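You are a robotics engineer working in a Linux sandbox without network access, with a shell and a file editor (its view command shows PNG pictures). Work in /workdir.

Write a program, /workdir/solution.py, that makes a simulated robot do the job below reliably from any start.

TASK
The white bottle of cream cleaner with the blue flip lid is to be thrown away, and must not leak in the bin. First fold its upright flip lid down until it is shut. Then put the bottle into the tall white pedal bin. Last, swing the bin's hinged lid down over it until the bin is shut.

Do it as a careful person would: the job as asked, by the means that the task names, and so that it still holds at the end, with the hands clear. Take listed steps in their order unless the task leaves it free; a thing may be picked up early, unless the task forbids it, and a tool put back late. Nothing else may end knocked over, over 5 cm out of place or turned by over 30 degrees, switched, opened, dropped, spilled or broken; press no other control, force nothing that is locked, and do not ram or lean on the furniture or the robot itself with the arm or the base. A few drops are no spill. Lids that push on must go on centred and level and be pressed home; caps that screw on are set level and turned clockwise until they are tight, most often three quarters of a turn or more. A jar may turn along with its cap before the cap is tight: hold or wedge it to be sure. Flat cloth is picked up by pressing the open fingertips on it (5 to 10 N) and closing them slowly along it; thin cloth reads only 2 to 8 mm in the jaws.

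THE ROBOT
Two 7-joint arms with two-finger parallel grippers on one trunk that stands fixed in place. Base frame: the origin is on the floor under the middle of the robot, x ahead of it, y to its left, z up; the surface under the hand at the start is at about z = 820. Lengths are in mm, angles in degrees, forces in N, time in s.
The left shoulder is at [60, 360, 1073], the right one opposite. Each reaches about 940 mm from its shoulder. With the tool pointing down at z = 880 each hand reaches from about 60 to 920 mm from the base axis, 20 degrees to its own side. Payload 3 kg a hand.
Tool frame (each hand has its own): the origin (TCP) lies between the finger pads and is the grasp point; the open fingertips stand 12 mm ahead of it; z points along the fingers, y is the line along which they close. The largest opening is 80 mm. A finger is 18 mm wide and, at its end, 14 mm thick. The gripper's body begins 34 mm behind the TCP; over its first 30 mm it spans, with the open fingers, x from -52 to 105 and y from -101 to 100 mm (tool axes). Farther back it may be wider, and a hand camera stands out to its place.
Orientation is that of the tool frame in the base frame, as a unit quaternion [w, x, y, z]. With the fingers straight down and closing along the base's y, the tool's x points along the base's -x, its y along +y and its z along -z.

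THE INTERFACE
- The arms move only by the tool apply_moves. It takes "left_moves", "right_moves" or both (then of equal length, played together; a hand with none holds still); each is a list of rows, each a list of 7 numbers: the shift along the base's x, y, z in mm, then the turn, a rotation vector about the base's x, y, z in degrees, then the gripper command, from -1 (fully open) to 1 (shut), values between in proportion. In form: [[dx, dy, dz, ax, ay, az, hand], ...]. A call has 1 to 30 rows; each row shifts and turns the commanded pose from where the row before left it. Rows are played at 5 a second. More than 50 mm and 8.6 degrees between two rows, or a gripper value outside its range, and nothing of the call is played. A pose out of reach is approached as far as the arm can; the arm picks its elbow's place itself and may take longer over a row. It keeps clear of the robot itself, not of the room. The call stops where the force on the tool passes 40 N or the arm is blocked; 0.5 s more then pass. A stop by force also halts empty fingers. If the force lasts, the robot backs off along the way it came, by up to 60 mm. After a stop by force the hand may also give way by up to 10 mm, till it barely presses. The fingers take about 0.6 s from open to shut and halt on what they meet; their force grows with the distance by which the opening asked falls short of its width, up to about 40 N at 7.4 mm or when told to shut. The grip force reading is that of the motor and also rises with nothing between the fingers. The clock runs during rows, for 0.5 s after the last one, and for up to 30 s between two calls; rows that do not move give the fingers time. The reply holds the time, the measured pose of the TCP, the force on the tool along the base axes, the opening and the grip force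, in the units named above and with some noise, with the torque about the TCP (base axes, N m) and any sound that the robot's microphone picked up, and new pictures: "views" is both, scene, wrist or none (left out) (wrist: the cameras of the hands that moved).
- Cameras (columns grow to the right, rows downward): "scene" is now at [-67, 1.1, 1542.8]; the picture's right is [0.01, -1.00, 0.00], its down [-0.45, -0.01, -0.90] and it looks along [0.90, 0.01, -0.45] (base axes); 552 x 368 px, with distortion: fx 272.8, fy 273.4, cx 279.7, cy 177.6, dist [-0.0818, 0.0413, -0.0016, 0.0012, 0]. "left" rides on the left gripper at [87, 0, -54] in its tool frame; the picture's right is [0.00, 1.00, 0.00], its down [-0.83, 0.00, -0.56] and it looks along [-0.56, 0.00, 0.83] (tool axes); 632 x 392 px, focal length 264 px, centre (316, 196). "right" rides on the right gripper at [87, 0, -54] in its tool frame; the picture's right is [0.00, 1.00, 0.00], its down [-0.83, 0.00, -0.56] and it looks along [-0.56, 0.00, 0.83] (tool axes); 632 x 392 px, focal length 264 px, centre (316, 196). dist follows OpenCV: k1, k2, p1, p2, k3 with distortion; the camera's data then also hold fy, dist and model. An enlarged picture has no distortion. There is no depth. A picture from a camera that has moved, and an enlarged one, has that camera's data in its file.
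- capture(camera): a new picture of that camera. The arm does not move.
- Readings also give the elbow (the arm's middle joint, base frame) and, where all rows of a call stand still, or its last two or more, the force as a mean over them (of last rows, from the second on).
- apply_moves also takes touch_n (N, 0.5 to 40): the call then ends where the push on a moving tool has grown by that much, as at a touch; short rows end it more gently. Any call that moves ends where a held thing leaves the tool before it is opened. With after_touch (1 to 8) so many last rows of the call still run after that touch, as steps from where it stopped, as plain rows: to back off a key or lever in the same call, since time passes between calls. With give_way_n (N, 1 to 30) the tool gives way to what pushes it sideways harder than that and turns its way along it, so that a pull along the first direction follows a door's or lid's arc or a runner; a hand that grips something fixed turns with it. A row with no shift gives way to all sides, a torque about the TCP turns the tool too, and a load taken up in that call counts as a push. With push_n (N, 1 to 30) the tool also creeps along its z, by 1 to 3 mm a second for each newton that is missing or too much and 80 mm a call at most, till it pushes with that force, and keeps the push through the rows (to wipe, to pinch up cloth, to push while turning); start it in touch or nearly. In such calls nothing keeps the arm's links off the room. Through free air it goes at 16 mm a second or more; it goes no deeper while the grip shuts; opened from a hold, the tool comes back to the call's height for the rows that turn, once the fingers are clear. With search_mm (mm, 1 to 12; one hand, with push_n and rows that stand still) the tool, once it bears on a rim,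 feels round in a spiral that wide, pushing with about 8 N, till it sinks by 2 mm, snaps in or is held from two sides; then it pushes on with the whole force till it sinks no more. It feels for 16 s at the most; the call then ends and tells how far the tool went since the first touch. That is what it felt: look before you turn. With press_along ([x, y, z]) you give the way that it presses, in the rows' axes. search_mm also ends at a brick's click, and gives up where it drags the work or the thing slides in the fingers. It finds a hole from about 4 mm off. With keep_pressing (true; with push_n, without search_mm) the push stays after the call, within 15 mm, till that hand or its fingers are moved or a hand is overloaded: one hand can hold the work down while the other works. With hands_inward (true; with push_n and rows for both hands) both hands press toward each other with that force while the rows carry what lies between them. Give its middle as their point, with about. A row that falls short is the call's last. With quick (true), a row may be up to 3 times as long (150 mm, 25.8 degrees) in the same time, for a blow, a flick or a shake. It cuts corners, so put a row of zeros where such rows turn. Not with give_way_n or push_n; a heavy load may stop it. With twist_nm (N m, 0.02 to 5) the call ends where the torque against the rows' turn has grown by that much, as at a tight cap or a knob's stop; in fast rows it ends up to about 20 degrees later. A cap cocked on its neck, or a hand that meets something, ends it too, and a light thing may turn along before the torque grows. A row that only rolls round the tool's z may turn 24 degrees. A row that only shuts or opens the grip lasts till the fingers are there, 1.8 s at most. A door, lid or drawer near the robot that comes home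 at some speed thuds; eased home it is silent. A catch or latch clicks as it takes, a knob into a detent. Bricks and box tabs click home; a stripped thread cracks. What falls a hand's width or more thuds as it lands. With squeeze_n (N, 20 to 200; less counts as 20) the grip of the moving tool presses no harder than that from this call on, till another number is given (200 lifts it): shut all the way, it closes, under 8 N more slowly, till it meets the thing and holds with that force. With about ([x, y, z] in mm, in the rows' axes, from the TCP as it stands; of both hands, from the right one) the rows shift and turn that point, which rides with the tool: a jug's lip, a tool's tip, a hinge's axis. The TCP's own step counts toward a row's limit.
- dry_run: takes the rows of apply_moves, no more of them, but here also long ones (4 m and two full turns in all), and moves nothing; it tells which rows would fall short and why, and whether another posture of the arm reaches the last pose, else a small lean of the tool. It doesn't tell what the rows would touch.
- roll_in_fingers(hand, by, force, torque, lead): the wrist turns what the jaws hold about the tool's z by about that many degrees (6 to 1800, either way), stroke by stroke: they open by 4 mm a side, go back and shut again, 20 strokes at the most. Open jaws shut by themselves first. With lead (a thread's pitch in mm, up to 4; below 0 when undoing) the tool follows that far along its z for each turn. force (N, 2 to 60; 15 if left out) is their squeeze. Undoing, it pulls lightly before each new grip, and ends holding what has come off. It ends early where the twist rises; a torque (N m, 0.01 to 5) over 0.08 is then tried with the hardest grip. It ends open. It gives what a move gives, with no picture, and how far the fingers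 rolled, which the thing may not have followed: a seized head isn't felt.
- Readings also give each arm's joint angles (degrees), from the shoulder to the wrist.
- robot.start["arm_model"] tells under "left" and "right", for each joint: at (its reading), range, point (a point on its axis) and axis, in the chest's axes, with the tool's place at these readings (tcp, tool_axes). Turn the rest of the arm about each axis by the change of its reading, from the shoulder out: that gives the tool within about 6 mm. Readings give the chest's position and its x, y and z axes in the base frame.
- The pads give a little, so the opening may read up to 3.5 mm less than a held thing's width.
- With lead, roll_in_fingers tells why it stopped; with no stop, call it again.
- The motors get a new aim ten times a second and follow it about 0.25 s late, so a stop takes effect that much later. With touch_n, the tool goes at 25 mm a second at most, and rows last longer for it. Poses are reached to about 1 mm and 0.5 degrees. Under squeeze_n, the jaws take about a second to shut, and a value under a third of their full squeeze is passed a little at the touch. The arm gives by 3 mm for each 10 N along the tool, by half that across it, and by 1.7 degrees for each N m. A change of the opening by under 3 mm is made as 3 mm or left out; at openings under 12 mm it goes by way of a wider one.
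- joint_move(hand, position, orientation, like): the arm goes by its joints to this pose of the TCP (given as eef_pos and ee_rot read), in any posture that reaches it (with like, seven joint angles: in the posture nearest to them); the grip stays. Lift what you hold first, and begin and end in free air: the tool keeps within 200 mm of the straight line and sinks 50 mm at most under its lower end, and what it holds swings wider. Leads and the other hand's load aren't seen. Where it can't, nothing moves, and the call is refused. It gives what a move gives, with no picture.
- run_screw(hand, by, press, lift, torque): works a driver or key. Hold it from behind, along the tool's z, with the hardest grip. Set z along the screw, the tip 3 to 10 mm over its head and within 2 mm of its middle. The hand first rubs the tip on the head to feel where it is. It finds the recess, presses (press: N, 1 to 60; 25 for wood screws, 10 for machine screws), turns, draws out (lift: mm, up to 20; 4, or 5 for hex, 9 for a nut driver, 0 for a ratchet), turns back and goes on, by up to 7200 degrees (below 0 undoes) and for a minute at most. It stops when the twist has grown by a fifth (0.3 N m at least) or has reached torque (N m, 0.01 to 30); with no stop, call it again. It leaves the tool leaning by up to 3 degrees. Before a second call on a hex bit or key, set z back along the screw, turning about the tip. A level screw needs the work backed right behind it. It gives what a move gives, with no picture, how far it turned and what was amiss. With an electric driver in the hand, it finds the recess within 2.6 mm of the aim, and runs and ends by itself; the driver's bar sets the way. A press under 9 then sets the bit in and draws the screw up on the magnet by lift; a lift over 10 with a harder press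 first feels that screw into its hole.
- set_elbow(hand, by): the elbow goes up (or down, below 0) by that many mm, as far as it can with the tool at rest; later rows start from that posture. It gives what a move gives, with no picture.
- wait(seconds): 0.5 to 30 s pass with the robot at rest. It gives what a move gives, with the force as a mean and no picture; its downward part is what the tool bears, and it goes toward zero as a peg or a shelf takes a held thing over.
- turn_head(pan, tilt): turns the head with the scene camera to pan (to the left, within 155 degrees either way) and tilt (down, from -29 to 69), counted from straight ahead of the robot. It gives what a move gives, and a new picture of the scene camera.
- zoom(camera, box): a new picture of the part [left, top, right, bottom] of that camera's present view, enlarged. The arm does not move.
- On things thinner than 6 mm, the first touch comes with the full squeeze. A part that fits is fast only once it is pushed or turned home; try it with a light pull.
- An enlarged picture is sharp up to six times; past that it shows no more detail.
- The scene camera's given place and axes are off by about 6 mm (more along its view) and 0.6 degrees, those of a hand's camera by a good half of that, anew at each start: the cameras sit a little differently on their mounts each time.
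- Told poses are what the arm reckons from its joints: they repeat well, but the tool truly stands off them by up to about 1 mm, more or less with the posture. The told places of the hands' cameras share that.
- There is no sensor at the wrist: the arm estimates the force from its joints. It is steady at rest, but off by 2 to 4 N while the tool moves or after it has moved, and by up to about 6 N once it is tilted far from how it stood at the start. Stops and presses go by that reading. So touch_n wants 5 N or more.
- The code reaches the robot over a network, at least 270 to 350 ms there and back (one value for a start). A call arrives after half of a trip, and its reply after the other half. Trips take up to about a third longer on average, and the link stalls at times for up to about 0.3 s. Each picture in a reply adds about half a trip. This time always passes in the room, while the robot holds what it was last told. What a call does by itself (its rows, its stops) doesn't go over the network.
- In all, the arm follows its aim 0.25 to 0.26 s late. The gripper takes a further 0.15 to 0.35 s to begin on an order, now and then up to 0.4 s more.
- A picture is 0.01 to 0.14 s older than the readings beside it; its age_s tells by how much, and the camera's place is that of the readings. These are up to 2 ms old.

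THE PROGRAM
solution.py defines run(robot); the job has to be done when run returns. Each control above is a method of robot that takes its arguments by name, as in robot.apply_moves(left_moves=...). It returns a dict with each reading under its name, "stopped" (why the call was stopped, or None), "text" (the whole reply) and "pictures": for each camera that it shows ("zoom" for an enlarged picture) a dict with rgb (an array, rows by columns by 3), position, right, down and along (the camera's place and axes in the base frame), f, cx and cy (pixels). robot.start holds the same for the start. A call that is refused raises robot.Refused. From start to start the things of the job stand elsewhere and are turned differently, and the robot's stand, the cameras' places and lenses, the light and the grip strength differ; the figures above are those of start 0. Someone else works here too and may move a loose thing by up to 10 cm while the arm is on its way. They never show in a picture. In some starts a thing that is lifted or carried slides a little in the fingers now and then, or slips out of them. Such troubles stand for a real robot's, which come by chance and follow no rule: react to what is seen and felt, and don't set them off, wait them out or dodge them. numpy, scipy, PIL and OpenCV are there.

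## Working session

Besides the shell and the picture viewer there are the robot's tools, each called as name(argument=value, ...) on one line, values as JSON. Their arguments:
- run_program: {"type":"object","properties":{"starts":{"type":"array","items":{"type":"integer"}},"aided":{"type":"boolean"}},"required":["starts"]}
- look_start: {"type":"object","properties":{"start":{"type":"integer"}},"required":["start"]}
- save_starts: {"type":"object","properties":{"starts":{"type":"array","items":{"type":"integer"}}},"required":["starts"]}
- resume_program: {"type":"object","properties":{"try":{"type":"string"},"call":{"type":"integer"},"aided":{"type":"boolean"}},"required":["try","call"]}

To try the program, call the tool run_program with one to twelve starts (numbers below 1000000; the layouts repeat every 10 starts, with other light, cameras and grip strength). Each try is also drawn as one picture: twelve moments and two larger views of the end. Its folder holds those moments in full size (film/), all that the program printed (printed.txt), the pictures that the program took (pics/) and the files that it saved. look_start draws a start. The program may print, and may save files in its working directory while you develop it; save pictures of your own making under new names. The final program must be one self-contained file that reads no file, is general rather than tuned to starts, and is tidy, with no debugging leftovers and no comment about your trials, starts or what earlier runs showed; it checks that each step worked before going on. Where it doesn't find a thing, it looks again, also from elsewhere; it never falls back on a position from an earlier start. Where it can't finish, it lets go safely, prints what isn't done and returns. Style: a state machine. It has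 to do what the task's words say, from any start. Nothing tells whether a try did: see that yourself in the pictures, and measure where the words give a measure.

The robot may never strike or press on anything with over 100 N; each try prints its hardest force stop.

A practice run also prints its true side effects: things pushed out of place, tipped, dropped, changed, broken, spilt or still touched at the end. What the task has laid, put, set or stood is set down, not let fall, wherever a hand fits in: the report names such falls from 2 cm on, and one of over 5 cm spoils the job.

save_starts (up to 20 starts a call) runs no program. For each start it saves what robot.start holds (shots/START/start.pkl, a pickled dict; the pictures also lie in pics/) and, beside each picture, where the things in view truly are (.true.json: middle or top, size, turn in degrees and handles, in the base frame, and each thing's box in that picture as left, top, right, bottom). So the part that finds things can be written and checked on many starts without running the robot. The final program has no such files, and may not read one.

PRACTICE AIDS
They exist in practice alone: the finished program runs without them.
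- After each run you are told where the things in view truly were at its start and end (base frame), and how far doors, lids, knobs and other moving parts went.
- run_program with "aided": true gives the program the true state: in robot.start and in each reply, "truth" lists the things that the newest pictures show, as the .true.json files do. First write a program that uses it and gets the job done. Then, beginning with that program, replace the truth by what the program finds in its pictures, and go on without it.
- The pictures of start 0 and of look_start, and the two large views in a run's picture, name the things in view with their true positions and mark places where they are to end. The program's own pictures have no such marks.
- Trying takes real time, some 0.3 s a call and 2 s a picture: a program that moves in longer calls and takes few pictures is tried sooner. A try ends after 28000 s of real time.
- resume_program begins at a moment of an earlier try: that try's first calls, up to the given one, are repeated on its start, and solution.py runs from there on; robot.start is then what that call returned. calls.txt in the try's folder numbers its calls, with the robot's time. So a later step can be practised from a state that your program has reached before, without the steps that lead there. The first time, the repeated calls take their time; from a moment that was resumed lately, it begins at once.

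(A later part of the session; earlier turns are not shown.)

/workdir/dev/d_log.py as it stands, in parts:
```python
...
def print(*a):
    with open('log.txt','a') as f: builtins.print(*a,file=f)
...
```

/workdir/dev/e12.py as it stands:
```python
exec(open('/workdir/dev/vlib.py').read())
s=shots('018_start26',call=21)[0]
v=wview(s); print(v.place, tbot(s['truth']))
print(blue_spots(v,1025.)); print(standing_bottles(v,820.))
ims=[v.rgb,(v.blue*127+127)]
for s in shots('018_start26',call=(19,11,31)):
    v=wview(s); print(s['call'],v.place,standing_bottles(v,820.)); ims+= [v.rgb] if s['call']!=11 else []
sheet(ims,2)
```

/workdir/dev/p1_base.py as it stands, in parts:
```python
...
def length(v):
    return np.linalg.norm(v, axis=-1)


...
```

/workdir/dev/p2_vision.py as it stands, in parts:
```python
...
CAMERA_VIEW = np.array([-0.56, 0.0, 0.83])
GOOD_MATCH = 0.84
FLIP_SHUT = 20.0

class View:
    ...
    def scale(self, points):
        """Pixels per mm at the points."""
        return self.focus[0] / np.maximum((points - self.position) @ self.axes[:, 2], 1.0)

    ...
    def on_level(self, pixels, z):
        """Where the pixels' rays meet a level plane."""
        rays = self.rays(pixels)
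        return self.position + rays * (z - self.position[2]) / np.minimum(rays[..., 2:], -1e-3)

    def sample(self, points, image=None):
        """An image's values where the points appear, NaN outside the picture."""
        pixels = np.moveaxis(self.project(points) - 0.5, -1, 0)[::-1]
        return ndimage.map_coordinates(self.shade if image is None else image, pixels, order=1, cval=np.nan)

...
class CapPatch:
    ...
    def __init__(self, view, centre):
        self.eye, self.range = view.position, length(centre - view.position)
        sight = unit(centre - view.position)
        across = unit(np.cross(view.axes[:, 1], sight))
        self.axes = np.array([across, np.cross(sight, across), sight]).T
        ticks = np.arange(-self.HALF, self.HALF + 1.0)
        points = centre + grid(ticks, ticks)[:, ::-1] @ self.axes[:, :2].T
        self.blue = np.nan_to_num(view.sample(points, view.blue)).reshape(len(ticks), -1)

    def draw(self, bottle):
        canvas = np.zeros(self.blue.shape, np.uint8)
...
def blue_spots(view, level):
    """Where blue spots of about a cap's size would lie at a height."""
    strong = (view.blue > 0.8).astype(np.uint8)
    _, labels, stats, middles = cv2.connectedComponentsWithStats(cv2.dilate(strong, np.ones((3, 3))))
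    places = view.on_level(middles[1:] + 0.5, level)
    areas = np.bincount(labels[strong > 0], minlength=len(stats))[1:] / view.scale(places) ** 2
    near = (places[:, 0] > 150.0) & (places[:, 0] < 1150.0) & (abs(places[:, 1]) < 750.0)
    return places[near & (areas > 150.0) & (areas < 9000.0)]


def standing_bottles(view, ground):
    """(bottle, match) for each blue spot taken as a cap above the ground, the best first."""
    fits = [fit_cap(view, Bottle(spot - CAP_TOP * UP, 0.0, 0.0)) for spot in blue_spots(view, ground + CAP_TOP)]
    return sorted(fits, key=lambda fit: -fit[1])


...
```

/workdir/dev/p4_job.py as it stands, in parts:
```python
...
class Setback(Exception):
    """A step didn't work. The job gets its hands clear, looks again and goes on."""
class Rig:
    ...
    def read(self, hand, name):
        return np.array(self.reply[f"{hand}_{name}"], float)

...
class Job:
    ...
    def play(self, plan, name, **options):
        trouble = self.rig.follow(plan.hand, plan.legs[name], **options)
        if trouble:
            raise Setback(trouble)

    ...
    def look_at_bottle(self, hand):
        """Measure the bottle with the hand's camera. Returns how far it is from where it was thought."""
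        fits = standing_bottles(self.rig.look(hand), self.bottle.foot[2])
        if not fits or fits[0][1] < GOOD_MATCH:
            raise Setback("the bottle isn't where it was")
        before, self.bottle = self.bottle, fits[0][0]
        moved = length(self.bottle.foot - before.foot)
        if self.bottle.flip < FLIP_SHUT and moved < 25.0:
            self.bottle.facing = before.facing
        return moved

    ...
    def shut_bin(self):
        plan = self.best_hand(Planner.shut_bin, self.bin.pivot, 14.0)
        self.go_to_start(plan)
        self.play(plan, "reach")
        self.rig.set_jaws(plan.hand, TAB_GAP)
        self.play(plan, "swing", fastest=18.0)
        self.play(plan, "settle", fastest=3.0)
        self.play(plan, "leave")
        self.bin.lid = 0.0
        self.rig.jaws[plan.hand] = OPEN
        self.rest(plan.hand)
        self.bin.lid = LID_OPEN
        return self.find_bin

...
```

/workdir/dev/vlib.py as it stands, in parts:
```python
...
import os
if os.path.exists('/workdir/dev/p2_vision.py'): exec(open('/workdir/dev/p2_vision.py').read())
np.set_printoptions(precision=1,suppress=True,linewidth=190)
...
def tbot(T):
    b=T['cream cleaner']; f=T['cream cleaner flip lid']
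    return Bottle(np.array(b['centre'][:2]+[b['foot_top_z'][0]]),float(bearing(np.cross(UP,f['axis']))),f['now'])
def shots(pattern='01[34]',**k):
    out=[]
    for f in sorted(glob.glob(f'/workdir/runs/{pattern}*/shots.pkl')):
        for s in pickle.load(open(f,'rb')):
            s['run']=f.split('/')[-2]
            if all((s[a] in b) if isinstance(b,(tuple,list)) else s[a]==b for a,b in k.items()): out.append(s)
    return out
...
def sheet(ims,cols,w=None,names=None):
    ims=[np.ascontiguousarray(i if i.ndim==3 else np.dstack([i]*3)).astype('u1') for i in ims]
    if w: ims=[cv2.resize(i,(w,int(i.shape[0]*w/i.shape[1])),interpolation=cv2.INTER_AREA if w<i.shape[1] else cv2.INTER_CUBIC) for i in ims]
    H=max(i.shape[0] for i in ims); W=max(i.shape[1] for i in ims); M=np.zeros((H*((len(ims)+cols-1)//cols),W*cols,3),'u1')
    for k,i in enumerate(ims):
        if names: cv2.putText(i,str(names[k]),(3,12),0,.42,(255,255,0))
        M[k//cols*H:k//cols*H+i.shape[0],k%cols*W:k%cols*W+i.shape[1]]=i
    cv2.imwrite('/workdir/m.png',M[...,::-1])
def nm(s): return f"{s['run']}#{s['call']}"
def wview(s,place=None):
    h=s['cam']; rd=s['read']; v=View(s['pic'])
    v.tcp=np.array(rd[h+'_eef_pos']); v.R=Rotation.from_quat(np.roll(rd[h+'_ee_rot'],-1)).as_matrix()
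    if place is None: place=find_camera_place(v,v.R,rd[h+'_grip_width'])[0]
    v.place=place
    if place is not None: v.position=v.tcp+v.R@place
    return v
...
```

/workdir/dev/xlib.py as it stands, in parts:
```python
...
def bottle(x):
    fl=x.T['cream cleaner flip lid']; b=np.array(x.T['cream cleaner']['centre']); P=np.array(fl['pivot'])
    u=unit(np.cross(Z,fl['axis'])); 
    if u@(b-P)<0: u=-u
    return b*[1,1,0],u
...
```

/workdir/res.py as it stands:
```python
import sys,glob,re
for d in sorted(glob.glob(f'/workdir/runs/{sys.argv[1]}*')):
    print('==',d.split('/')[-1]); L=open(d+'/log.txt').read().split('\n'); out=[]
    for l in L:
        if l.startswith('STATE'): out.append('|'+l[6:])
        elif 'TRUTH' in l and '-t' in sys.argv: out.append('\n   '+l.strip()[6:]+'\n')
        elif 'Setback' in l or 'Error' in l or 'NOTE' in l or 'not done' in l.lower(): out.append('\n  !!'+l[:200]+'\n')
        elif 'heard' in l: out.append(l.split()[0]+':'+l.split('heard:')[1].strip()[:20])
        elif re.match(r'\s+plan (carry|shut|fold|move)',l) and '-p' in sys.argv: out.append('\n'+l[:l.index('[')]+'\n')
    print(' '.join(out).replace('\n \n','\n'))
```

resume_program(try="018_start23", call=38, aided=true)

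```text
start 23: the program ran to its end; ended at 102 s after 10 calls; force stops 0; side effects: none; picture: runs/020_start23/film.png
truly, at the start (base frame, mm): cream cleaner flip lid middle [472.0, -211.0, 1046.0], turned to 100.0 degrees (shut 0.0, open 150.0); cream cleaner middle [491.0, -191.0, 923.0], turned 137.0 degrees; pedal bin middle [500.0, 190.0, 992.0], turned -90.0 degrees; pedal bin lid middle [648.0, 190.0, 1294.0], turned to 94.0 degrees (shut 0.0, open 94.0); saucepan lid middle [632.0, -550.0, 935.0], turned 0.0 degrees; spice jar middle [875.0, 303.0, 1620.0], turned -82.0 degrees; rice cooker lid middle [883.0, 250.0, 1035.0], turned -90.0 degrees; spice jar middle [871.0, 240.0, 1620.0], turned -99.0 degrees
truly, at the end (base frame, mm): pedal bin middle [500.0, 190.0, 992.0], turned -90.0 degrees; pedal bin lid middle [499.0, 190.0, 1183.0], turned to -0.0 degrees (shut 0.0, open 94.0); pedal middle [350.0, 190.0, 859.0], turned to -0.0 degrees (shut 0.0, open 6.0); measuring jug middle [400.0, 555.0, 892.0], turned -90.0 degrees
truly, parts that move: cream cleaner flip lid turns from 0 (shut) to 150 (open) degrees: 100 at the start, -0 to 100 on the way, -0 at the end; pedal bin lid turns from 0 (shut) to 94 (open) degrees: 94 at the start, -0 to 94 on the way, -0 at the end; pedal turns from 0 (shut) to 6 (open) degrees: -0 at the start, -0 to -0 on the way, -0 at the end
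None 5.3 []
[362.4, 179.8, 1208.3] 4.4 []
[361.5, 179.7, 1204.3] 3.4 []
[361.1, 180.4, 1201.0] 2.7 []
[360.1, 180.3, 1196.3] 1.7 []
[360.0, 180.3, 1192.8] 0.9 []
[359.1, 180.1, 1188.5] -0.0 []
[358.9, 180.8, 1184.1] -0.0 []
[357.7, 180.7, 1180.4] -0.0 []
[357.8, 180.7, 1176.7] -0.0 []
```

```bash
cd /workdir/dev; python3 - <<'EOF'
s=open('p2_vision.py').read()
s=s.replace("""    _, labels, stats, middles = cv2.connectedComponentsWithStats(cv2.dilate(strong, np.ones((3, 3))))
    places = view.on_level(middles[1:] + 0.5, level)
    areas = np.bincount(labels[strong > 0], minlength=len(stats))[1:] / view.scale(places) ** 2
""","""    count, labels, _, middles = cv2.connectedComponentsWithStats(cv2.dilate(strong, np.ones((3, 3))))
    places = view.on_level(middles + 0.5, level)
    areas = np.bincount(labels[strong > 0], minlength=count) / view.scale(places) ** 2
""")
s=s.replace("""        self.blue = np.nan_to_num(view.sample(points, view.blue)).reshape(len(ticks), -1)
""","""        blue = np.nan_to_num(view.sample(points, view.blue)).reshape(len(ticks), -1)
        self.blue = np.where(ndimage.binary_fill_holes(blue > 0.0), np.maximum(blue, 0.1), blue)  # glare
""")
open('p2_vision.py','w').write(s)
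s=open('p4_job.py').read()
s=s.replace('self.play(plan, "settle", fastest=3.0)','self.play(plan, "settle", fastest=1.8)')
s=s.replace("""        if not fits or fits[0][1] < GOOD_MATCH:
            raise Setback("the bottle isn't where it was")
        before, self.bottle = self.bottle, fits[0][0]
""","""        seen = [bottle for bottle, match in fits
                if match > (FAIR_MATCH if length(bottle.foot - self.bottle.foot) < 10.0 else GOOD_MATCH)]
        if not seen:
            raise Setback("the bottle isn't where it was")
        before, self.bottle = self.bottle, seen[0]
""")
open('p4_job.py','w').write(s)
s=open('p2_vision.py').read()
s=s.replace("GOOD_MATCH = 0.84\n","GOOD_MATCH, FAIR_MATCH = 0.84, 0.7\n")
open('p2_vision.py','w').write(s)
EOF
python3 e12.py | head -4; cat > e14.py <<'EOF'
exec(open('/workdir/dev/vlib.py').read())
from collections import defaultdict
R=defaultdict(list)
for s in shots(sys.argv[1],cam=('left','right')):
    if 'cream cleaner' not in s['truth']: continue
    T=s['truth']; b=tbot(T); v=wview(s)
    g=844. if s['state']=='look_into_bin' else 820.
    fits=standing_bottles(v,g)
    here=abs(b.foot[2]-g)<5
    for f,m in fits:
        ok=here and length(f.foot-b.foot)<15
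        R[(s['state'],ok)].append((round(m,2),nm(s),round(length(f.foot-b.foot),1),round(f.flip-b.flip)))
    if here and not any(length(f.foot-b.foot)<15 for f,m in fits): print('MISS',nm(s))
for k,v in R.items():
    v.sort(reverse=not k[1]); print(k,len(v),[tuple(map(str,x)) for x in v[:3]], *( ['maxerr',max(x[2] for x in v),max(abs(x[3]) for x in v)] if k[1] else []))
EOF
time python3 e14.py '01[78]'; ./mk.sh p1_base.py p2_vision.py p3_plan.py p4_job.py d_log.py
```

```text
[ 84.5   1.8 -54.1] Bottle(foot=array([ 696., -202.,  820.]), facing=140.26769712804426, flip=-0.0)
[[ 688.1 -192.3 1025. ]]
[(Bottle(foot=array([ 696. , -201.6,  820. ]), facing=np.float64(312.0391329931814), flip=0.0), np.float64(0.7770833333333333))]
11 [ 84.7   1.8 -53.9] [(Bottle(foot=array([ 696. , -201.8,  820. ]), facing=np.float64(140.11982513209736), flip=98.33627117611206), np.float64(0.9697588884348182))]
('look_into_bin', np.False_) 34 [('0.87', '018_start28#32', '27.5', '0'), ('0.86', '018_start29#6', '32.7', '0'), ('0.85', '018_start28#6', '27.3', '0')]
('fold_flip_lid', np.True_) 24 [('0.95', '018_start29#11', '1.4', '0'), ('0.96', '018_start31#11', '2.1', '-1'), ('0.97', '017_start23#11', '1.0', '0')] maxerr 2.1 3
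('move_bottle', np.True_) 8 [('0.96', '018_start30#29', '1.0', '0'), ('0.98', '017_start20#28', '0.6', '0'), ('0.98', '018_start24#21', '0.9', '0')] maxerr 1.3 0
('put_in_bin', np.True_) 14 [('0.78', '018_start26#21', '0.4', '0'), ('0.96', '018_start24#31', '1.9', '0'), ('0.96', '018_start25#22', '1.2', '0')] maxerr 1.9 0
('look_into_bin', np.True_) 13 [('0.94', '018_start31#43', '0.8', '15'), ('0.95', '017_start23#33', '1.7', '1'), ('0.95', '018_start27#33', '0.5', '0')] maxerr 1.9 19
real	0m13.942s
user	0m13.923s
sys	0m0.260s
```

run_program(starts=[25,33,34,35,36,37,38,39,40,41,42,43], aided=true)

```text
start 25: the program ran to its end; ended at 136 s after 46 calls; force stops 0; side effects: none; picture: runs/021_start25/film.png
truly, at the start (base frame, mm): cream cleaner flip lid middle [495.0, -189.0, 1046.0], turned to 100.0 degrees (shut 0.0, open 150.0); cream cleaner middle [519.0, -177.0, 923.0], turned 116.0 degrees; pedal bin middle [700.0, 190.0, 992.0], turned -90.0 degrees; pedal bin lid middle [848.0, 190.0, 1294.0], turned to 94.0 degrees (shut 0.0, open 94.0)
truly, at the end (base frame, mm): cream cleaner flip lid middle [705.0, 183.0, 1054.0], turned to -0.0 degrees (shut 0.0, open 150.0); cream cleaner middle [705.0, 183.0, 947.0], turned 67.0 degrees; pedal bin middle [700.0, 190.0, 992.0], turned -90.0 degrees; pedal bin lid middle [699.0, 190.0, 1183.0], turned to -0.0 degrees (shut 0.0, open 94.0)
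truly, parts that move: cream cleaner flip lid turns from 0 (shut) to 150 (open) degrees: 100 at the start, -0 to 100 on the way, -0 at the end; pedal bin lid turns from 0 (shut) to 94 (open) degrees: 94 at the start, -0 to 94 on the way, -0 at the end; kitchen scale tare button slides from 0 (shut) to 2 (open) mm: -0 at the start, -0 to -0 on the way, -0 at the end; pedal turns from 0 (shut) to 6 (open) degrees: -0 at the start, -0 to -0 on the way, -0 at the end; rice cooker heat dial turns from 210 (shut) to 0 (open) degrees: 210 at the start, 210 to 210 on the way, 210 at the end

start 33: the program ran to its end; ended at 109 s after 42 calls; force stops 0; side effects: none; picture: runs/021_start33/film.png
truly, at the start (base frame, mm): cream cleaner flip lid middle [472.0, -211.0, 1046.0], turned to 100.0 degrees (shut 0.0, open 150.0); cream cleaner middle [491.0, -191.0, 923.0], turned 137.0 degrees; pedal bin middle [500.0, 190.0, 992.0], turned -90.0 degrees; pedal bin lid middle [648.0, 190.0, 1294.0], turned to 94.0 degrees (shut 0.0, open 94.0); saucepan lid middle [632.0, -550.0, 935.0], turned 0.0 degrees; spice jar middle [875.0, 303.0, 1620.0], turned -82.0 degrees; rice cooker lid middle [883.0, 250.0, 1035.0], turned -90.0 degrees; spice jar middle [871.0, 240.0, 1620.0], turned -99.0 degrees
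truly, at the end (base frame, mm): cream cleaner flip lid middle [494.0, 202.0, 1054.0], turned to -0.0 degrees (shut 0.0, open 150.0); cream cleaner middle [495.0, 201.0, 947.0], turned -119.0 degrees; pedal bin middle [500.0, 190.0, 992.0], turned -90.0 degrees; pedal bin lid middle [499.0, 190.0, 1183.0], turned to -0.0 degrees (shut 0.0, open 94.0); measuring jug middle [400.0, 555.0, 892.0], turned -90.0 degrees
truly, parts that move: cream cleaner flip lid turns from 0 (shut) to 150 (open) degrees: 100 at the start, -0 to 100 on the way, -0 at the end; pedal bin lid turns from 0 (shut) to 94 (open) degrees: 94 at the start, -0 to 94 on the way, -0 at the end; kitchen scale tare button slides from 0 (shut) to 2 (open) mm: -0 at the start, -0 to -0 on the way, -0 at the end; top drawer of the left unit slides from 0 (shut) to 635 (open) mm: 0 at the start, 0 to 0 on the way, 0 at the end; pedal turns from 0 (shut) to 6 (open) degrees: -0 at the start, -0 to -0 on the way, -0 at the end; rice cooker heat dial turns from 210 (shut) to 0 (open) degrees: 210 at the start, 210 to 210 on the way, 210 at the end

start 34: the program ran to its end; ended at 156 s after 50 calls; force stops 0; side effects: none; picture: runs/021_start34/film.png
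truly, at the start (base frame, mm): cream cleaner flip lid middle [716.0, -317.0, 1046.0], turned to 100.0 degrees (shut 0.0, open 150.0); cream cleaner middle [727.0, -292.0, 923.0], turned 156.0 degrees; pedal bin middle [670.0, 237.0, 992.0], turned -96.0 degrees; pedal bin lid middle [817.0, 221.0, 1294.0], turned to 94.0 degrees (shut 0.0, open 94.0)
truly, at the end (base frame, mm): cream cleaner flip lid middle [678.0, 237.0, 1054.0], turned to -0.0 degrees (shut 0.0, open 150.0); cream cleaner middle [678.0, 237.0, 947.0], turned 105.0 degrees; pedal bin middle [670.0, 237.0, 992.0], turned -96.0 degrees; pedal bin lid middle [669.0, 237.0, 1183.0], turned to -0.0 degrees (shut 0.0, open 94.0)
truly, parts that move: cream cleaner flip lid turns from 0 (shut) to 150 (open) degrees: 100 at the start, -0 to 100 on the way, -0 at the end; pedal bin lid turns from 0 (shut) to 94 (open) degrees: 94 at the start, -0 to 94 on the way, -0 at the end; kitchen scale tare button slides from 0 (shut) to 2 (open) mm: -0 at the start, -0 to -0 on the way, -0 at the end; top drawer of the left unit slides from 0 (shut) to 635 (open) mm: 0 at the start, 0 to 0 on the way, 0 at the end; pedal turns from 0 (shut) to 6 (open) degrees: -0 at the start, -0 to -0 on the way, -0 at the end; rice cooker heat dial turns from 210 (shut) to 0 (open) degrees: 210 at the start, 210 to 210 on the way, 210 at the end

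start 35: the program ran to its end; ended at 157 s after 58 calls; force stops 0; side effects: none; picture: runs/021_start35/film.png
truly, at the start (base frame, mm): cream cleaner flip lid middle [495.0, -189.0, 1046.0], turned to 100.0 degrees (shut 0.0, open 150.0); cream cleaner middle [519.0, -177.0, 923.0], turned 116.0 degrees; pedal bin middle [700.0, 190.0, 992.0], turned -90.0 degrees; pedal bin lid middle [848.0, 190.0, 1294.0], turned to 94.0 degrees (shut 0.0, open 94.0)
truly, at the end (base frame, mm): cream cleaner flip lid middle [702.0, 191.0, 1054.0], turned to -0.0 degrees (shut 0.0, open 150.0); cream cleaner middle [702.0, 190.0, 947.0], turned 157.0 degrees; pedal bin middle [700.0, 190.0, 992.0], turned -90.0 degrees; pedal bin lid middle [699.0, 190.0, 1183.0], turned to -0.0 degrees (shut 0.0, open 94.0)
truly, parts that move: cream cleaner flip lid turns from 0 (shut) to 150 (open) degrees: 100 at the start, -0 to 100 on the way, -0 at the end; pedal bin lid turns from 0 (shut) to 94 (open) degrees: 94 at the start, -0 to 94 on the way, -0 at the end; kitchen scale tare button slides from 0 (shut) to 2 (open) mm: -0 at the start, -0 to -0 on the way, -0 at the end; pedal turns from 0 (shut) to 6 (open) degrees: -0 at the start, -0 to -0 on the way, -0 at the end; rice cooker heat dial turns from 210 (shut) to 0 (open) degrees: 210 at the start, 210 to 210 on the way, 210 at the end

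start 36: the program ran to its end; ended at 109 s after 41 calls; force stops 0; side effects: none; picture: runs/021_start36/film.png
truly, at the start (base frame, mm): cream cleaner flip lid middle [717.0, -219.0, 1046.0], turned to 100.0 degrees (shut 0.0, open 150.0); cream cleaner middle [696.0, -202.0, 923.0], turned -129.0 degrees; pedal bin middle [680.0, 86.0, 992.0], turned -11.0 degrees; pedal bin lid middle [707.0, 231.0, 1294.0], turned to 94.0 degrees (shut 0.0, open 94.0)
truly, at the end (base frame, mm): cream cleaner flip lid middle [686.0, 100.0, 1054.0], turned to -0.0 degrees (shut 0.0, open 150.0); cream cleaner middle [686.0, 100.0, 947.0], turned -23.0 degrees; pedal bin middle [680.0, 86.0, 992.0], turned -11.0 degrees; pedal bin lid middle [680.0, 85.0, 1183.0], turned to -0.0 degrees (shut 0.0, open 94.0)
truly, parts that move: cream cleaner flip lid turns from 0 (shut) to 150 (open) degrees: 100 at the start, -0 to 100 on the way, -0 at the end; pedal bin lid turns from 0 (shut) to 94 (open) degrees: 94 at the start, -0 to 94 on the way, -0 at the end; pedal turns from 0 (shut) to 6 (open) degrees: -0 at the start, -0 to -0 on the way, -0 at the end; kitchen scale tare button slides from 0 (shut) to 2 (open) mm: -0 at the start, -0 to -0 on the way, -0 at the end; top drawer of the left unit slides from 0 (shut) to 635 (open) mm: 0 at the start, 0 to 0 on the way, 0 at the end; rice cooker heat dial turns from 210 (shut) to 0 (open) degrees: 210 at the start, 210 to 210 on the way, 210 at the end

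start 37: the program ran to its end; ended at 175 s after 73 calls; force stops 0; side effects: none; picture: runs/021_start37/film.png
truly, at the start (base frame, mm): cream cleaner flip lid middle [459.0, -282.0, 1046.0], turned to 100.0 degrees (shut 0.0, open 150.0); cream cleaner middle [476.0, -260.0, 923.0], turned 142.0 degrees; pedal bin middle [484.0, 119.0, 992.0], turned 176.0 degrees; pedal bin lid middle [475.0, -29.0, 1294.0], turned to 94.0 degrees (shut 0.0, open 94.0)
truly, at the end (base frame, mm): cream cleaner flip lid middle [489.0, 122.0, 1054.0], turned to -0.0 degrees (shut 0.0, open 150.0); cream cleaner middle [488.0, 121.0, 947.0], turned 130.0 degrees; pedal bin middle [484.0, 119.0, 992.0], turned 176.0 degrees; pedal bin lid middle [484.0, 120.0, 1183.0], turned to -0.0 degrees (shut 0.0, open 94.0)
truly, parts that move: cream cleaner flip lid turns from 0 (shut) to 150 (open) degrees: 100 at the start, -0 to 100 on the way, -0 at the end; pedal bin lid turns from 0 (shut) to 94 (open) degrees: 94 at the start, -0 to 94 on the way, -0 at the end; kitchen scale tare button slides from 0 (shut) to 2 (open) mm: -0 at the start, -0 to -0 on the way, -0 at the end; top drawer of the left unit slides from 0 (shut) to 635 (open) mm: 0 at the start, 0 to 0 on the way, 0 at the end; pedal turns from 0 (shut) to 6 (open) degrees: -0 at the start, -0 to -0 on the way, -0 at the end; rice cooker heat dial turns from 210 (shut) to 0 (open) degrees: 210 at the start, 210 to 210 on the way, 210 at the end

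start 38: the program ran to its end; ended at 107 s after 41 calls; force stops 0; side effects: none; picture: runs/021_start38/film.png
truly, at the start (base frame, mm): cream cleaner flip lid middle [396.0, -29.0, 1046.0], turned to 100.0 degrees (shut 0.0, open 150.0); cream cleaner middle [413.0, -51.0, 923.0], turned 38.0 degrees; pedal bin middle [550.0, 140.0, 992.0], turned -90.0 degrees; pedal bin lid middle [698.0, 140.0, 1294.0], turned to 94.0 degrees (shut 0.0, open 94.0)
truly, at the end (base frame, mm): cream cleaner flip lid middle [555.0, 142.0, 1054.0], turned to -0.0 degrees (shut 0.0, open 150.0); cream cleaner middle [555.0, 142.0, 947.0], turned -15.0 degrees; pedal bin middle [550.0, 140.0, 992.0], turned -90.0 degrees; pedal bin lid middle [549.0, 140.0, 1183.0], turned to -0.0 degrees (shut 0.0, open 94.0); measuring jug middle [450.0, 505.0, 892.0], turned -90.0 degrees
truly, parts that move: cream cleaner flip lid turns from 0 (shut) to 150 (open) degrees: 100 at the start, -0 to 100 on the way, -0 at the end; pedal bin lid turns from 0 (shut) to 94 (open) degrees: 94 at the start, -0 to 94 on the way, -0 at the end; pedal turns from 0 (shut) to 6 (open) degrees: -0 at the start, -0 to -0 on the way, -0 at the end; kitchen scale tare button slides from 0 (shut) to 2 (open) mm: -0 at the start, -0 to -0 on the way, -0 at the end; rice cooker heat dial turns from 210 (shut) to 0 (open) degrees: 210 at the start, 210 to 210 on the way, 210 at the end

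start 39: the program ran to its end; ended at 348 s after 288 calls; force stops 0; side effects: none; picture: runs/021_start39/film.png
truly, at the start (base frame, mm): cream cleaner flip lid middle [467.0, -176.0, 1046.0], turned to 100.0 degrees (shut 0.0, open 150.0); cream cleaner middle [492.0, -186.0, 923.0], turned 69.0 degrees; pedal bin middle [600.0, 140.0, 992.0], turned -90.0 degrees; pedal bin lid middle [748.0, 140.0, 1294.0], turned to 94.0 degrees (shut 0.0, open 94.0)
truly, at the end (base frame, mm): cream cleaner flip lid middle [359.0, 219.0, 842.0], turned to -0.0 degrees (shut 0.0, open 150.0); cream cleaner middle [378.0, 113.0, 843.0], turned -170.0 degrees; pedal bin middle [600.0, 140.0, 992.0], turned -90.0 degrees; pedal bin lid middle [748.0, 140.0, 1294.0], turned to 94.0 degrees (shut 0.0, open 94.0)
truly, parts that move: cream cleaner flip lid turns from 0 (shut) to 150 (open) degrees: 100 at the start, -0 to 100 on the way, -0 at the end; pedal bin lid turns from 0 (shut) to 94 (open) degrees: 94 at the start, 94 to 94 on the way, 94 at the end; kitchen scale tare button slides from 0 (shut) to 2 (open) mm: -0 at the start, -0 to -0 on the way, -0 at the end; pedal turns from 0 (shut) to 6 (open) degrees: -0 at the start, -0 to -0 on the way, -0 at the end

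start 40: the program ran to its end; ended at 190 s after 66 calls; force stops 0; side effects: none; picture: runs/021_start40/film.png
truly, at the start (base frame, mm): cream cleaner flip lid middle [629.0, -266.0, 1046.0], turned to 100.0 degrees (shut 0.0, open 150.0); cream cleaner middle [621.0, -292.0, 923.0], turned -17.0 degrees; pedal bin middle [684.0, 177.0, 992.0], turned 5.0 degrees; pedal bin lid middle [671.0, 324.0, 1294.0], turned to 94.0 degrees (shut 0.0, open 94.0)
truly, at the end (base frame, mm): cream cleaner flip lid middle [686.0, 166.0, 1054.0], turned to -0.0 degrees (shut 0.0, open 150.0); cream cleaner middle [686.0, 166.0, 947.0], turned -16.0 degrees; pedal bin middle [684.0, 177.0, 992.0], turned 5.0 degrees; pedal bin lid middle [684.0, 176.0, 1183.0], turned to -0.0 degrees (shut 0.0, open 94.0)
truly, parts that move: cream cleaner flip lid turns from 0 (shut) to 150 (open) degrees: 100 at the start, -0 to 100 on the way, -0 at the end; pedal bin lid turns from 0 (shut) to 94 (open) degrees: 94 at the start, -0 to 94 on the way, -0 at the end; pedal turns from 0 (shut) to 6 (open) degrees: -0 at the start, -0 to -0 on the way, -0 at the end; kitchen scale tare button slides from 0 (shut) to 2 (open) mm: -0 at the start, -0 to -0 on the way, -0 at the end; top drawer of the left unit slides from 0 (shut) to 635 (open) mm: 0 at the start, 0 to 0 on the way, 0 at the end; rice cooker heat dial turns from 210 (shut) to 0 (open) degrees: 210 at the start, 210 to 210 on the way, 210 at the end

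start 41: the program ran to its end; ended at 325 s after 202 calls; force stops 0; side effects: cream cleaner on the floor; picture: runs/021_start41/film.png
truly, at the start (base frame, mm): cream cleaner flip lid middle [744.0, -149.0, 1046.0], turned to 100.0 degrees (shut 0.0, open 150.0); cream cleaner middle [718.0, -158.0, 923.0], turned -72.0 degrees; pedal bin middle [742.0, 44.0, 992.0], turned -176.0 degrees; pedal bin lid middle [752.0, -104.0, 1294.0], turned to 94.0 degrees (shut 0.0, open 94.0)
truly, at the end (base frame, mm): cream cleaner middle [260.0, -301.0, 38.0], turned 127.0 degrees; pedal bin middle [742.0, 44.0, 992.0], turned -176.0 degrees; pedal bin lid middle [752.0, -104.0, 1294.0], turned to 94.0 degrees (shut 0.0, open 94.0)
truly, parts that move: cream cleaner flip lid turns from 0 (shut) to 150 (open) degrees: 100 at the start, 100 to 148.2 on the way, 148.2 at the end; pedal bin lid turns from 0 (shut) to 94 (open) degrees: 94 at the start, 94 to 94 on the way, 94 at the end; kitchen scale tare button slides from 0 (shut) to 2 (open) mm: -0 at the start, -0 to -0 on the way, -0 at the end; pedal turns from 0 (shut) to 6 (open) degrees: -0 at the start, -0 to -0 on the way, -0 at the end

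start 42: the program ran to its end; ended at 114 s after 42 calls; force stops 0; side effects: none; picture: runs/021_start42/film.png
truly, at the start (base frame, mm): cream cleaner flip lid middle [420.0, -313.0, 1046.0], turned to 100.0 degrees (shut 0.0, open 150.0); cream cleaner middle [429.0, -287.0, 923.0], turned 161.0 degrees; pedal bin middle [500.0, 140.0, 992.0], turned -90.0 degrees; pedal bin lid middle [648.0, 140.0, 1294.0], turned to 94.0 degrees (shut 0.0, open 94.0); spice jar middle [875.0, 253.0, 1620.0], turned -82.0 degrees; kettle lid middle [881.0, 545.0, 1035.0], turned to -0.0 degrees (shut 0.0, open 82.0)
truly, at the end (base frame, mm): cream cleaner flip lid middle [503.0, 143.0, 1054.0], turned to -0.0 degrees (shut 0.0, open 150.0); cream cleaner middle [503.0, 143.0, 947.0], turned -68.0 degrees; pedal bin middle [500.0, 140.0, 992.0], turned -90.0 degrees; pedal bin lid middle [499.0, 140.0, 1183.0], turned to -0.0 degrees (shut 0.0, open 94.0); measuring jug middle [400.0, 505.0, 892.0], turned -90.0 degrees
truly, parts that move: cream cleaner flip lid turns from 0 (shut) to 150 (open) degrees: 100 at the start, -0 to 100 on the way, -0 at the end; pedal bin lid turns from 0 (shut) to 94 (open) degrees: 94 at the start, -0 to 94 on the way, -0 at the end; kettle lid turns from 0 (shut) to 82 (open) degrees: -0 at the start, -0 to -0 on the way, -0 at the end; kitchen scale tare button slides from 0 (shut) to 2 (open) mm: -0 at the start, -0 to -0 on the way, -0 at the end; top drawer of the left unit slides from 0 (shut) to 635 (open) mm: 0 at the start, 0 to 0 on the way, 0 at the end; pedal turns from 0 (shut) to 6 (open) degrees: -0 at the start, -0 to -0 on the way, -0 at the end

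start 43: the program ran to its end; ended at 108 s after 42 calls; force stops 0; side effects: none; picture: runs/021_start43/film.png
truly, at the start (base frame, mm): cream cleaner flip lid middle [472.0, -211.0, 1046.0], turned to 100.0 degrees (shut 0.0, open 150.0); cream cleaner middle [491.0, -191.0, 923.0], turned 137.0 degrees; pedal bin middle [500.0, 190.0, 992.0], turned -90.0 degrees; pedal bin lid middle [648.0, 190.0, 1294.0], turned to 94.0 degrees (shut 0.0, open 94.0); saucepan lid middle [632.0, -550.0, 935.0], turned 0.0 degrees; spice jar middle [875.0, 303.0, 1620.0], turned -82.0 degrees; rice cooker lid middle [883.0, 250.0, 1035.0], turned -90.0 degrees; spice jar middle [871.0, 240.0, 1620.0], turned -99.0 degrees
truly, at the end (base frame, mm): cream cleaner flip lid middle [505.0, 201.0, 1054.0], turned to -0.0 degrees (shut 0.0, open 150.0); cream cleaner middle [505.0, 201.0, 947.0], turned -165.0 degrees; pedal bin middle [500.0, 190.0, 992.0], turned -90.0 degrees; pedal bin lid middle [499.0, 190.0, 1183.0], turned to -0.0 degrees (shut 0.0, open 94.0); measuring jug middle [400.0, 555.0, 892.0], turned -90.0 degrees
truly, parts that move: cream cleaner flip lid turns from 0 (shut) to 150 (open) degrees: 100 at the start, -0 to 100 on the way, -0 at the end; pedal bin lid turns from 0 (shut) to 94 (open) degrees: 94 at the start, -0 to 94 on the way, -0 at the end; kitchen scale tare button slides from 0 (shut) to 2 (open) mm: -0 at the start, -0 to -0 on the way, -0 at the end; top drawer of the left unit slides from 0 (shut) to 635 (open) mm: 0 at the start, 0 to 0 on the way, 0 at the end; pedal turns from 0 (shut) to 6 (open) degrees: -0 at the start, -0 to -0 on the way, -0 at the end; rice cooker heat dial turns from 210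 (shut) to 0 (open) degrees: 210 at the start, 210 to 210 on the way, 210 at the end
```

```bash
cd /workdir; python3 res.py 021 | cut -c1-420 | awk '!seen[$0]++' | head -60; echo == 41;  sed -n '/STATE find_bottle/,/STATE find_bin/p' runs/021_start41/log.txt | cut -c1-230 | head -40;  for s in 35 37 39 40; do echo == $s; grep -B3 -A1 "left the tool" runs/021_start$s/log.txt | cut -c1-230 | head -12; done
```

```text
== 021_start25
|draw_back |find_bin |look_into_bin |find_bottle |fold_flip_lid #16:click |choose_hand |put_in_bin |look_into_bin |shut_bin 
  !!Setback in shut_bin: no hand can reach
 |get_clear |find_bin |look_into_bin |shut_bin |find_bin
== 021_start33
|draw_back |find_bin |look_into_bin |find_bottle |fold_flip_lid #16:click |choose_hand |put_in_bin |look_into_bin |shut_bin |find_bin
== 021_start34
|draw_back |find_bin |look_into_bin |find_bottle |fold_flip_lid #16:click |choose_hand |move_bottle |put_in_bin |look_into_bin |shut_bin |find_bin
== 021_start35
|draw_back |find_bin |look_into_bin |find_bottle |fold_flip_lid #16:click |choose_hand |put_in_bin 
  !!Setback in put_in_bin: the bottle slipped out
 |get_clear |find_bin |look_into_bin |find_bottle |choose_hand |put_in_bin |look_into_bin |shut_bin |find_bin
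== 021_start36
== 021_start37
 |get_clear |find_bin |look_into_bin |find_bottle |choose_hand |put_in_bin 
== 021_start38
== 021_start39
|draw_back |find_bin |look_into_bin |find_bottle |fold_flip_lid #16:click |choose_hand |put_in_bin #26:thud, click 
 |get_clear |find_bin |look_into_bin |find_bottle 
  !!Setback in find_bottle: the bottle is not in sight
 |get_clear 
  !!Not done: the bottle is not in the bin; the bin is not shut

== 021_start40
|draw_back |find_bin |look_into_bin |find_bottle |fold_flip_lid #16:click |choose_hand |move_bottle |put_in_bin 
== 021_start41
|draw_back |find_bin |look_into_bin |find_bottle |fold_flip_lid #16:thud 
  !!Setback in fold_flip_lid: the bottle isn't where it was
  !!Not done: the flip lid is not shut; the bottle is not in the bin; the bin is not shut
== 021_start42
|draw_back |find_bin |look_into_bin |find_bottle |fold_flip_lid #16:click |choose_hand |put_in_bin |look_into_bin |shut_bin #39:thud |find_bin
== 021_start43
== 41
STATE find_bottle
  #8 capture {'camera': 'scene'}
  #9 zoom {'camera': 'scene', 'box': [289, 162, 399, 236]}
    EST [ 718.  -157.1  820. ] 197 99 | [742.1  42.3 820. ] -86.0 94.0
STATE fold_flip_lid
    plan fold right cost 33.5 fault 0.0 t 0.8 start:73 reach:17 sweep:17 press:24 leave:39 [78, 18, -32] q [17, 33, -22, 69, 46, 94, -83]
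    plan fold left cost 112.9 fault 56.2 t 0.8 start:17 reach:-33 sweep:-15 press:15 leave:17 [32, -25, -32] q [11, 35, 46, 82, -66, 54, 110]
  #10 [22.6] right 13r p [ 739.2 -202.6 1123.7] F [-1.7, -1.1, 1.9] w 80.0 0.1 q [14, 33, -16, 68, 43, 93, -82] 
  #11 capture {'camera': 'right'}
    plan fold right cost 30.4 fault 0.0 t 0.8 start:74 reach:17 sweep:18 press:25 leave:40 [76, 19, -32] q [14, 32, -16, 70, 43, 91, -80]
  #12 [25.3] right 1r p [ 739.  -202.2 1122.6] F [-1.2, -1.8, 1.3] w 80.0 0.1 q [14, 32, -15, 69, 44, 92, -80] 
  #13 [28.0] right 1r p [ 737.1 -201.7 1123. ] F [-1.3, -1.2, 0.7] w 0.0 23.3 q [14, 32, -15, 70, 44, 92, -80] 
  #14 [30.1] right 6r p [ 782.7 -134.3 1074.6] F [-1.6, -1.9, 0.7] w 0.0 23.3 q [14, 47, -12, 52, 45, 90, -74] 
  #15 [33.1] right 11r p [ 720.2 -153.9 1061.5] F [-0.6, -0.8, 0.7] w 0.0 23.1 q [20, 30, -15, 81, 45, 81, -82] 
        TRUTH bottle [568.0, -193.0, 729.0] tilt 144 flip 128.3 bin [742.0, 44.0] -176.0 lid 94.0
  #16 [35.7] right 8r p [ 718.3 -154.6 1051. ] F [-1.5, -1.8, 2.0] w 0.0 23.7 q [20, 30, -15, 83, 45, 80, -83]  heard: thud
        TRUTH bottle [260.0, -301.0, 38.0] tilt 90 flip 148.2 bin [742.0, 44.0] -176.0 lid 94.0
  #17 [37.1] right 3r p [ 738.5 -201.7 1122.9] F [-1.1, -1.3, 1.0] w 0.0 23.2 q [14, 32, -16, 70, 44, 92, -80] 
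  #18 [38.9] right 1r p [ 738.4 -201.9 1122.9] F [-1.2, -1.5, 1.2] w 79.5 0.1 q [14, 32, -16, 70, 44, 92, -80] 
  #19 capture {'camera': 'right'}
    EST [ 718.3 -154.7  820. ] 198 101 | [742.1  42.3 820. ] -86.0 94.0
Setback in fold_flip_lid: the bottle isn't where it was
STATE get_clear
  #20 [43.3] right 13r p [ 300.7 -429.5 1300.8] F [0.0, -0.5, 1.5] w 79.5 0.1 q [-1, -52, -7, 127, -6, 104, -7] 
    EST [ 718.3 -154.7  820. ] 198 101 | [742.1  42.3 820. ] -86.0 94.0
STATE find_bin
STATE find_bottle
  #26 capture {'camera': 'scene'}
  #27 zoom {'camera': 'scene', 'box': [102, 158, 209, 229]}
  #28 turn_head {'pan': -25, 'tilt': 38}
  #29 turn_head {'pan': 25, 'tilt': 38}
  #30 zoom {'camera': 'scene', 'box': [212, 100, 313, 167]}
  #31 turn_head {'pan': 0, 'tilt': 55}
  #32 zoom {'camera': 'scene', 'box': [69, 15, 192, 97]}
  #33 turn_head {'pan': 3.0, 'tilt': 29.3}
  #34 zoom {'camera': 'scene', 'box': [103, 158, 210, 229]}
    EST [ 718.3 -154.7  820. ] 198 101 | [742.6  42.9 820. ] -86.5 94.0
Setback in find_bottle: the bottle is not in sight
STATE get_clear
    EST [ 718.3 -154.7  820. ] 198 101 | [742.6  42.9 820. ] -86.5 94.0
== 35
  #24 capture {'camera': 'scene'}
  #25 [58.8] left 5r p [ 520.  -177.  1014.4] F [0.5, 0.3, -0.3] w 79.9 0.0 q [18, 38, 42, 82, -27, 69, 64] 
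  #26 [60.7] left 1r p [ 519.9 -176.9 1014.1] F [0.8, -0.3, 0.0] w 39.3 22.3 q [18, 38, 42, 82, -27, 69, 64] 
  #27 [62.2] left 30r p [ 521.6 -167.1 1159.7] F [1.4, -0.5, 1.3] w 0.0 17.1 q [21, 34, 43, 66, -23, 88, 59] stopped in row 4 (left hand): the held thing left the tool; the commanded pose i
        TRUTH bottle [520.0, -172.0, 923.0] tilt 0 flip -0.0 bin [700.0, 190.0] -90.0 lid 94.0
== 37
  #23 capture {'camera': 'scene'}
  #24 [49.2] right 5r p [ 476.8 -260.  1015.3] F [-0.8, -0.2, 2.0] w 79.9 0.0 q [2, -17, 12, 146, 5, 49, 1] 
  #25 [51.1] right 1r p [ 476.9 -260.  1015.4] F [-0.7, -0.5, 1.6] w 39.1 24.9 q [2, -18, 12, 146, 5, 49, 1] 
  #26 [52.7] right 30r p [ 462.1 -249.9 1155.1] F [-1.1, -0.6, 0.3] w 0.0 19.6 q [3, -27, 10, 134, 5, 72, -1] stopped in row 4 (right hand): the held thing left the tool; the commanded pose 
        TRUTH bottle [473.0, -268.0, 924.0] tilt 3 flip -0.0 bin [484.0, 119.0] 176.0 lid 94.0
--
  #39 capture {'camera': 'scene'}
  #40 [82.6] right 5r p [ 477.  -263.1 1013.9] F [-1.0, -0.5, 1.5] w 79.6 0.0 q [1, -18, 12, 147, 4, 48, 6] 
  #41 [84.2] right 1r p [ 477.1 -263.3 1014.1] F [-0.8, -1.1, 1.6] w 39.1 25.6 q [1, -18, 12, 147, 4, 48, 6] 
  #42 [85.8] right 30r p [ 476.7 -263.5 1163.5] F [-1.5, -0.3, -0.2] w 0.0 17.3 q [1, -26, 10, 131, 4, 72, 5] stopped in row 4 (right hand): the held thing left the tool; the commanded pose 
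        TRUTH bottle [478.0, -265.0, 923.0] tilt 0 flip -0.0 bin [484.0, 119.0] 176.0 lid 94.0
== 39
  #23 capture {'camera': 'scene'}
  #24 [46.4] right 5r p [ 491.7 -186.3 1015. ] F [2.3, 1.5, -0.3] w 80.1 0.1 q [-2, -14, 25, 143, 1, 44, 40] 
  #25 [48.0] right 1r p [ 491.8 -186.2 1015.3] F [2.4, 1.9, 0.1] w 39.5 33.9 q [-2, -14, 25, 143, 1, 44, 41] 
  #26 [51.5] right 30r p [ 508.6   13.3 1398.5] F [0.1, 0.3, -1.6] w 0.0 22.5 q [14, 4, 28, 69, -3, 93, 4] stopped in row 14 (right hand): the held thing left the tool; the commanded pose heard: thud, click
        TRUTH bottle [416.0, 117.0, 869.0] tilt 104 flip -0.0 bin [600.0, 140.0] -90.0 lid 94.0
== 40
  #34 capture {'camera': 'scene'}
  #35 [92.8] left 5r p [ 630.9 -104.4 1014.3] F [1.2, 0.6, -1.3] w 80.0 0.1 q [26, 39, 20, 72, -17, 71, 93] 
  #36 [94.7] left 1r p [ 631.1 -104.5 1014.2] F [1.7, -0.4, -1.5] w 39.4 37.3 q [26, 39, 20, 72, -17, 71, 93] 
  #37 [96.4] left 28r p [ 625.8  -96.1 1155.9] F [-1.1, -0.5, -0.8] w 0.0 28.1 q [29, 38, 20, 53, -16, 91, 89] stopped in row 4 (left hand): the held thing left the tool; the commanded pose i
        TRUTH bottle [636.0, -102.0, 923.0] tilt 0 flip -0.0 bin [684.0, 177.0] 5.0 lid 94.0
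```

```bash
cd /workdir/dev; ls ../runs/021_start41/film; cat > e15.py <<'EOF'
exec(open('/workdir/dev/vlib.py').read())
s=shots('021_start41',call=11)[0]; v=wview(s); print(v.place,tbot(s['truth']),standing_bottles(v,820.))
ims=[v.rgb]
import glob
f=sorted(glob.glob('/workdir/runs/021_start41/film/*'))
ims+=[cv2.imread(f[1])[...,::-1]]
sheet(ims,2,w=640)
EOF
python3 e15.py; sed -n '/STATE fold_flip/,/STATE choose/p' ../runs/018_start31/log.txt | cut -c1-200
```

```text
00_0s.png
01_65s.png
02_125s.png
03_168s.png
04_193s.png
05_226s.png
06_252s.png
07_269s.png
08_279s.png
09_295s.png
10_317s.png
11_325s.png
[ 91.2   1.  -54.6] Bottle(foot=array([ 718., -158.,  820.]), facing=-161.9276778510405, flip=100.0) [(Bottle(foot=array([ 718.3, -155.5,  820. ]), facing=np.float64(197.06572483567936), flip=100.80770781429877), np.float64(0.980875691997987))]
STATE fold_flip_lid
    plan fold right cost 33.0 fault 0.0 t 0.8 start:74 reach:17 sweep:18 press:25 leave:40 [77, 17, -32] q [18, 32, -21, 70, 46, 92, -83]
    plan fold left cost 124.9 fault 58.7 t 0.8 start:26 reach:-35 sweep:-15 press:28 leave:26 [41, -23, -32] q [15, 42, 50, 72, -71, 68, 114]
  #10 [21.1] right 13r p [ 739.5 -202.9 1122.2] F [-2.3, 2.9, 1.2] w 80.1 0.0 q [14, 32, -15, 70, 43, 91, -81] 
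  #11 capture {'camera': 'right'}
    plan fold right cost 26.9 fault 0.0 t 0.9 start:71 reach:16 sweep:17 press:23 leave:37 [81, 15, -31] q [14, 32, -15, 70, 41, 91, -84]
  #12 [24.4] right 1r p [ 736.2 -203.9 1124.2] F [-2.0, 0.2, -1.6] w 80.1 0.1 q [14, 32, -15, 70, 41, 91, -84] 
  #13 [26.1] right 1r p [ 736.2 -204.  1124.4] F [-1.9, 0.2, -1.7] w 0.0 34.6 q [14, 32, -15, 70, 41, 91, -84] 
  #14 [28.1] right 6r p [ 781.5 -140.7 1074.2] F [-2.4, 1.4, 1.8] w 0.0 34.6 q [14, 46, -12, 53, 42, 90, -78] 
  #15 [30.9] right 10r p [ 718.6 -159.5 1060.1] F [-2.5, 1.9, 2.7] w 0.0 34.9 q [20, 30, -15, 82, 42, 80, -86] 
        TRUTH bottle [718.0, -158.0, 923.0] tilt 0 flip 21.0 bin [742.0, 44.0] -176.0 lid 94.0
  #16 [33.3] right 8r p [ 717.2 -159.3 1052.3] F [-2.1, 1.9, 3.3] w 0.0 34.6 q [20, 30, -15, 83, 42, 79, -87]  heard: click
        TRUTH bottle [718.0, -158.0, 923.0] tilt 0 flip -0.0 bin [742.0, 44.0] -176.0 lid 94.0
  #17 [34.7] right 3r p [ 737.1 -204.4 1123.6] F [-2.6, -0.3, 1.6] w 0.0 34.8 q [14, 32, -16, 70, 41, 91, -84] 
  #18 [36.3] right 1r p [ 737.  -204.5 1124.4] F [-2.7, -0.4, 1.2] w 79.8 0.0 q [14, 32, -16, 70, 41, 91, -84] 
  #19 capture {'camera': 'right'}
    EST [ 717.9 -158.7  820. ] 196 0 | [740.9  43.7 820. ] -86.0 94.0
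STATE choose_hand
```

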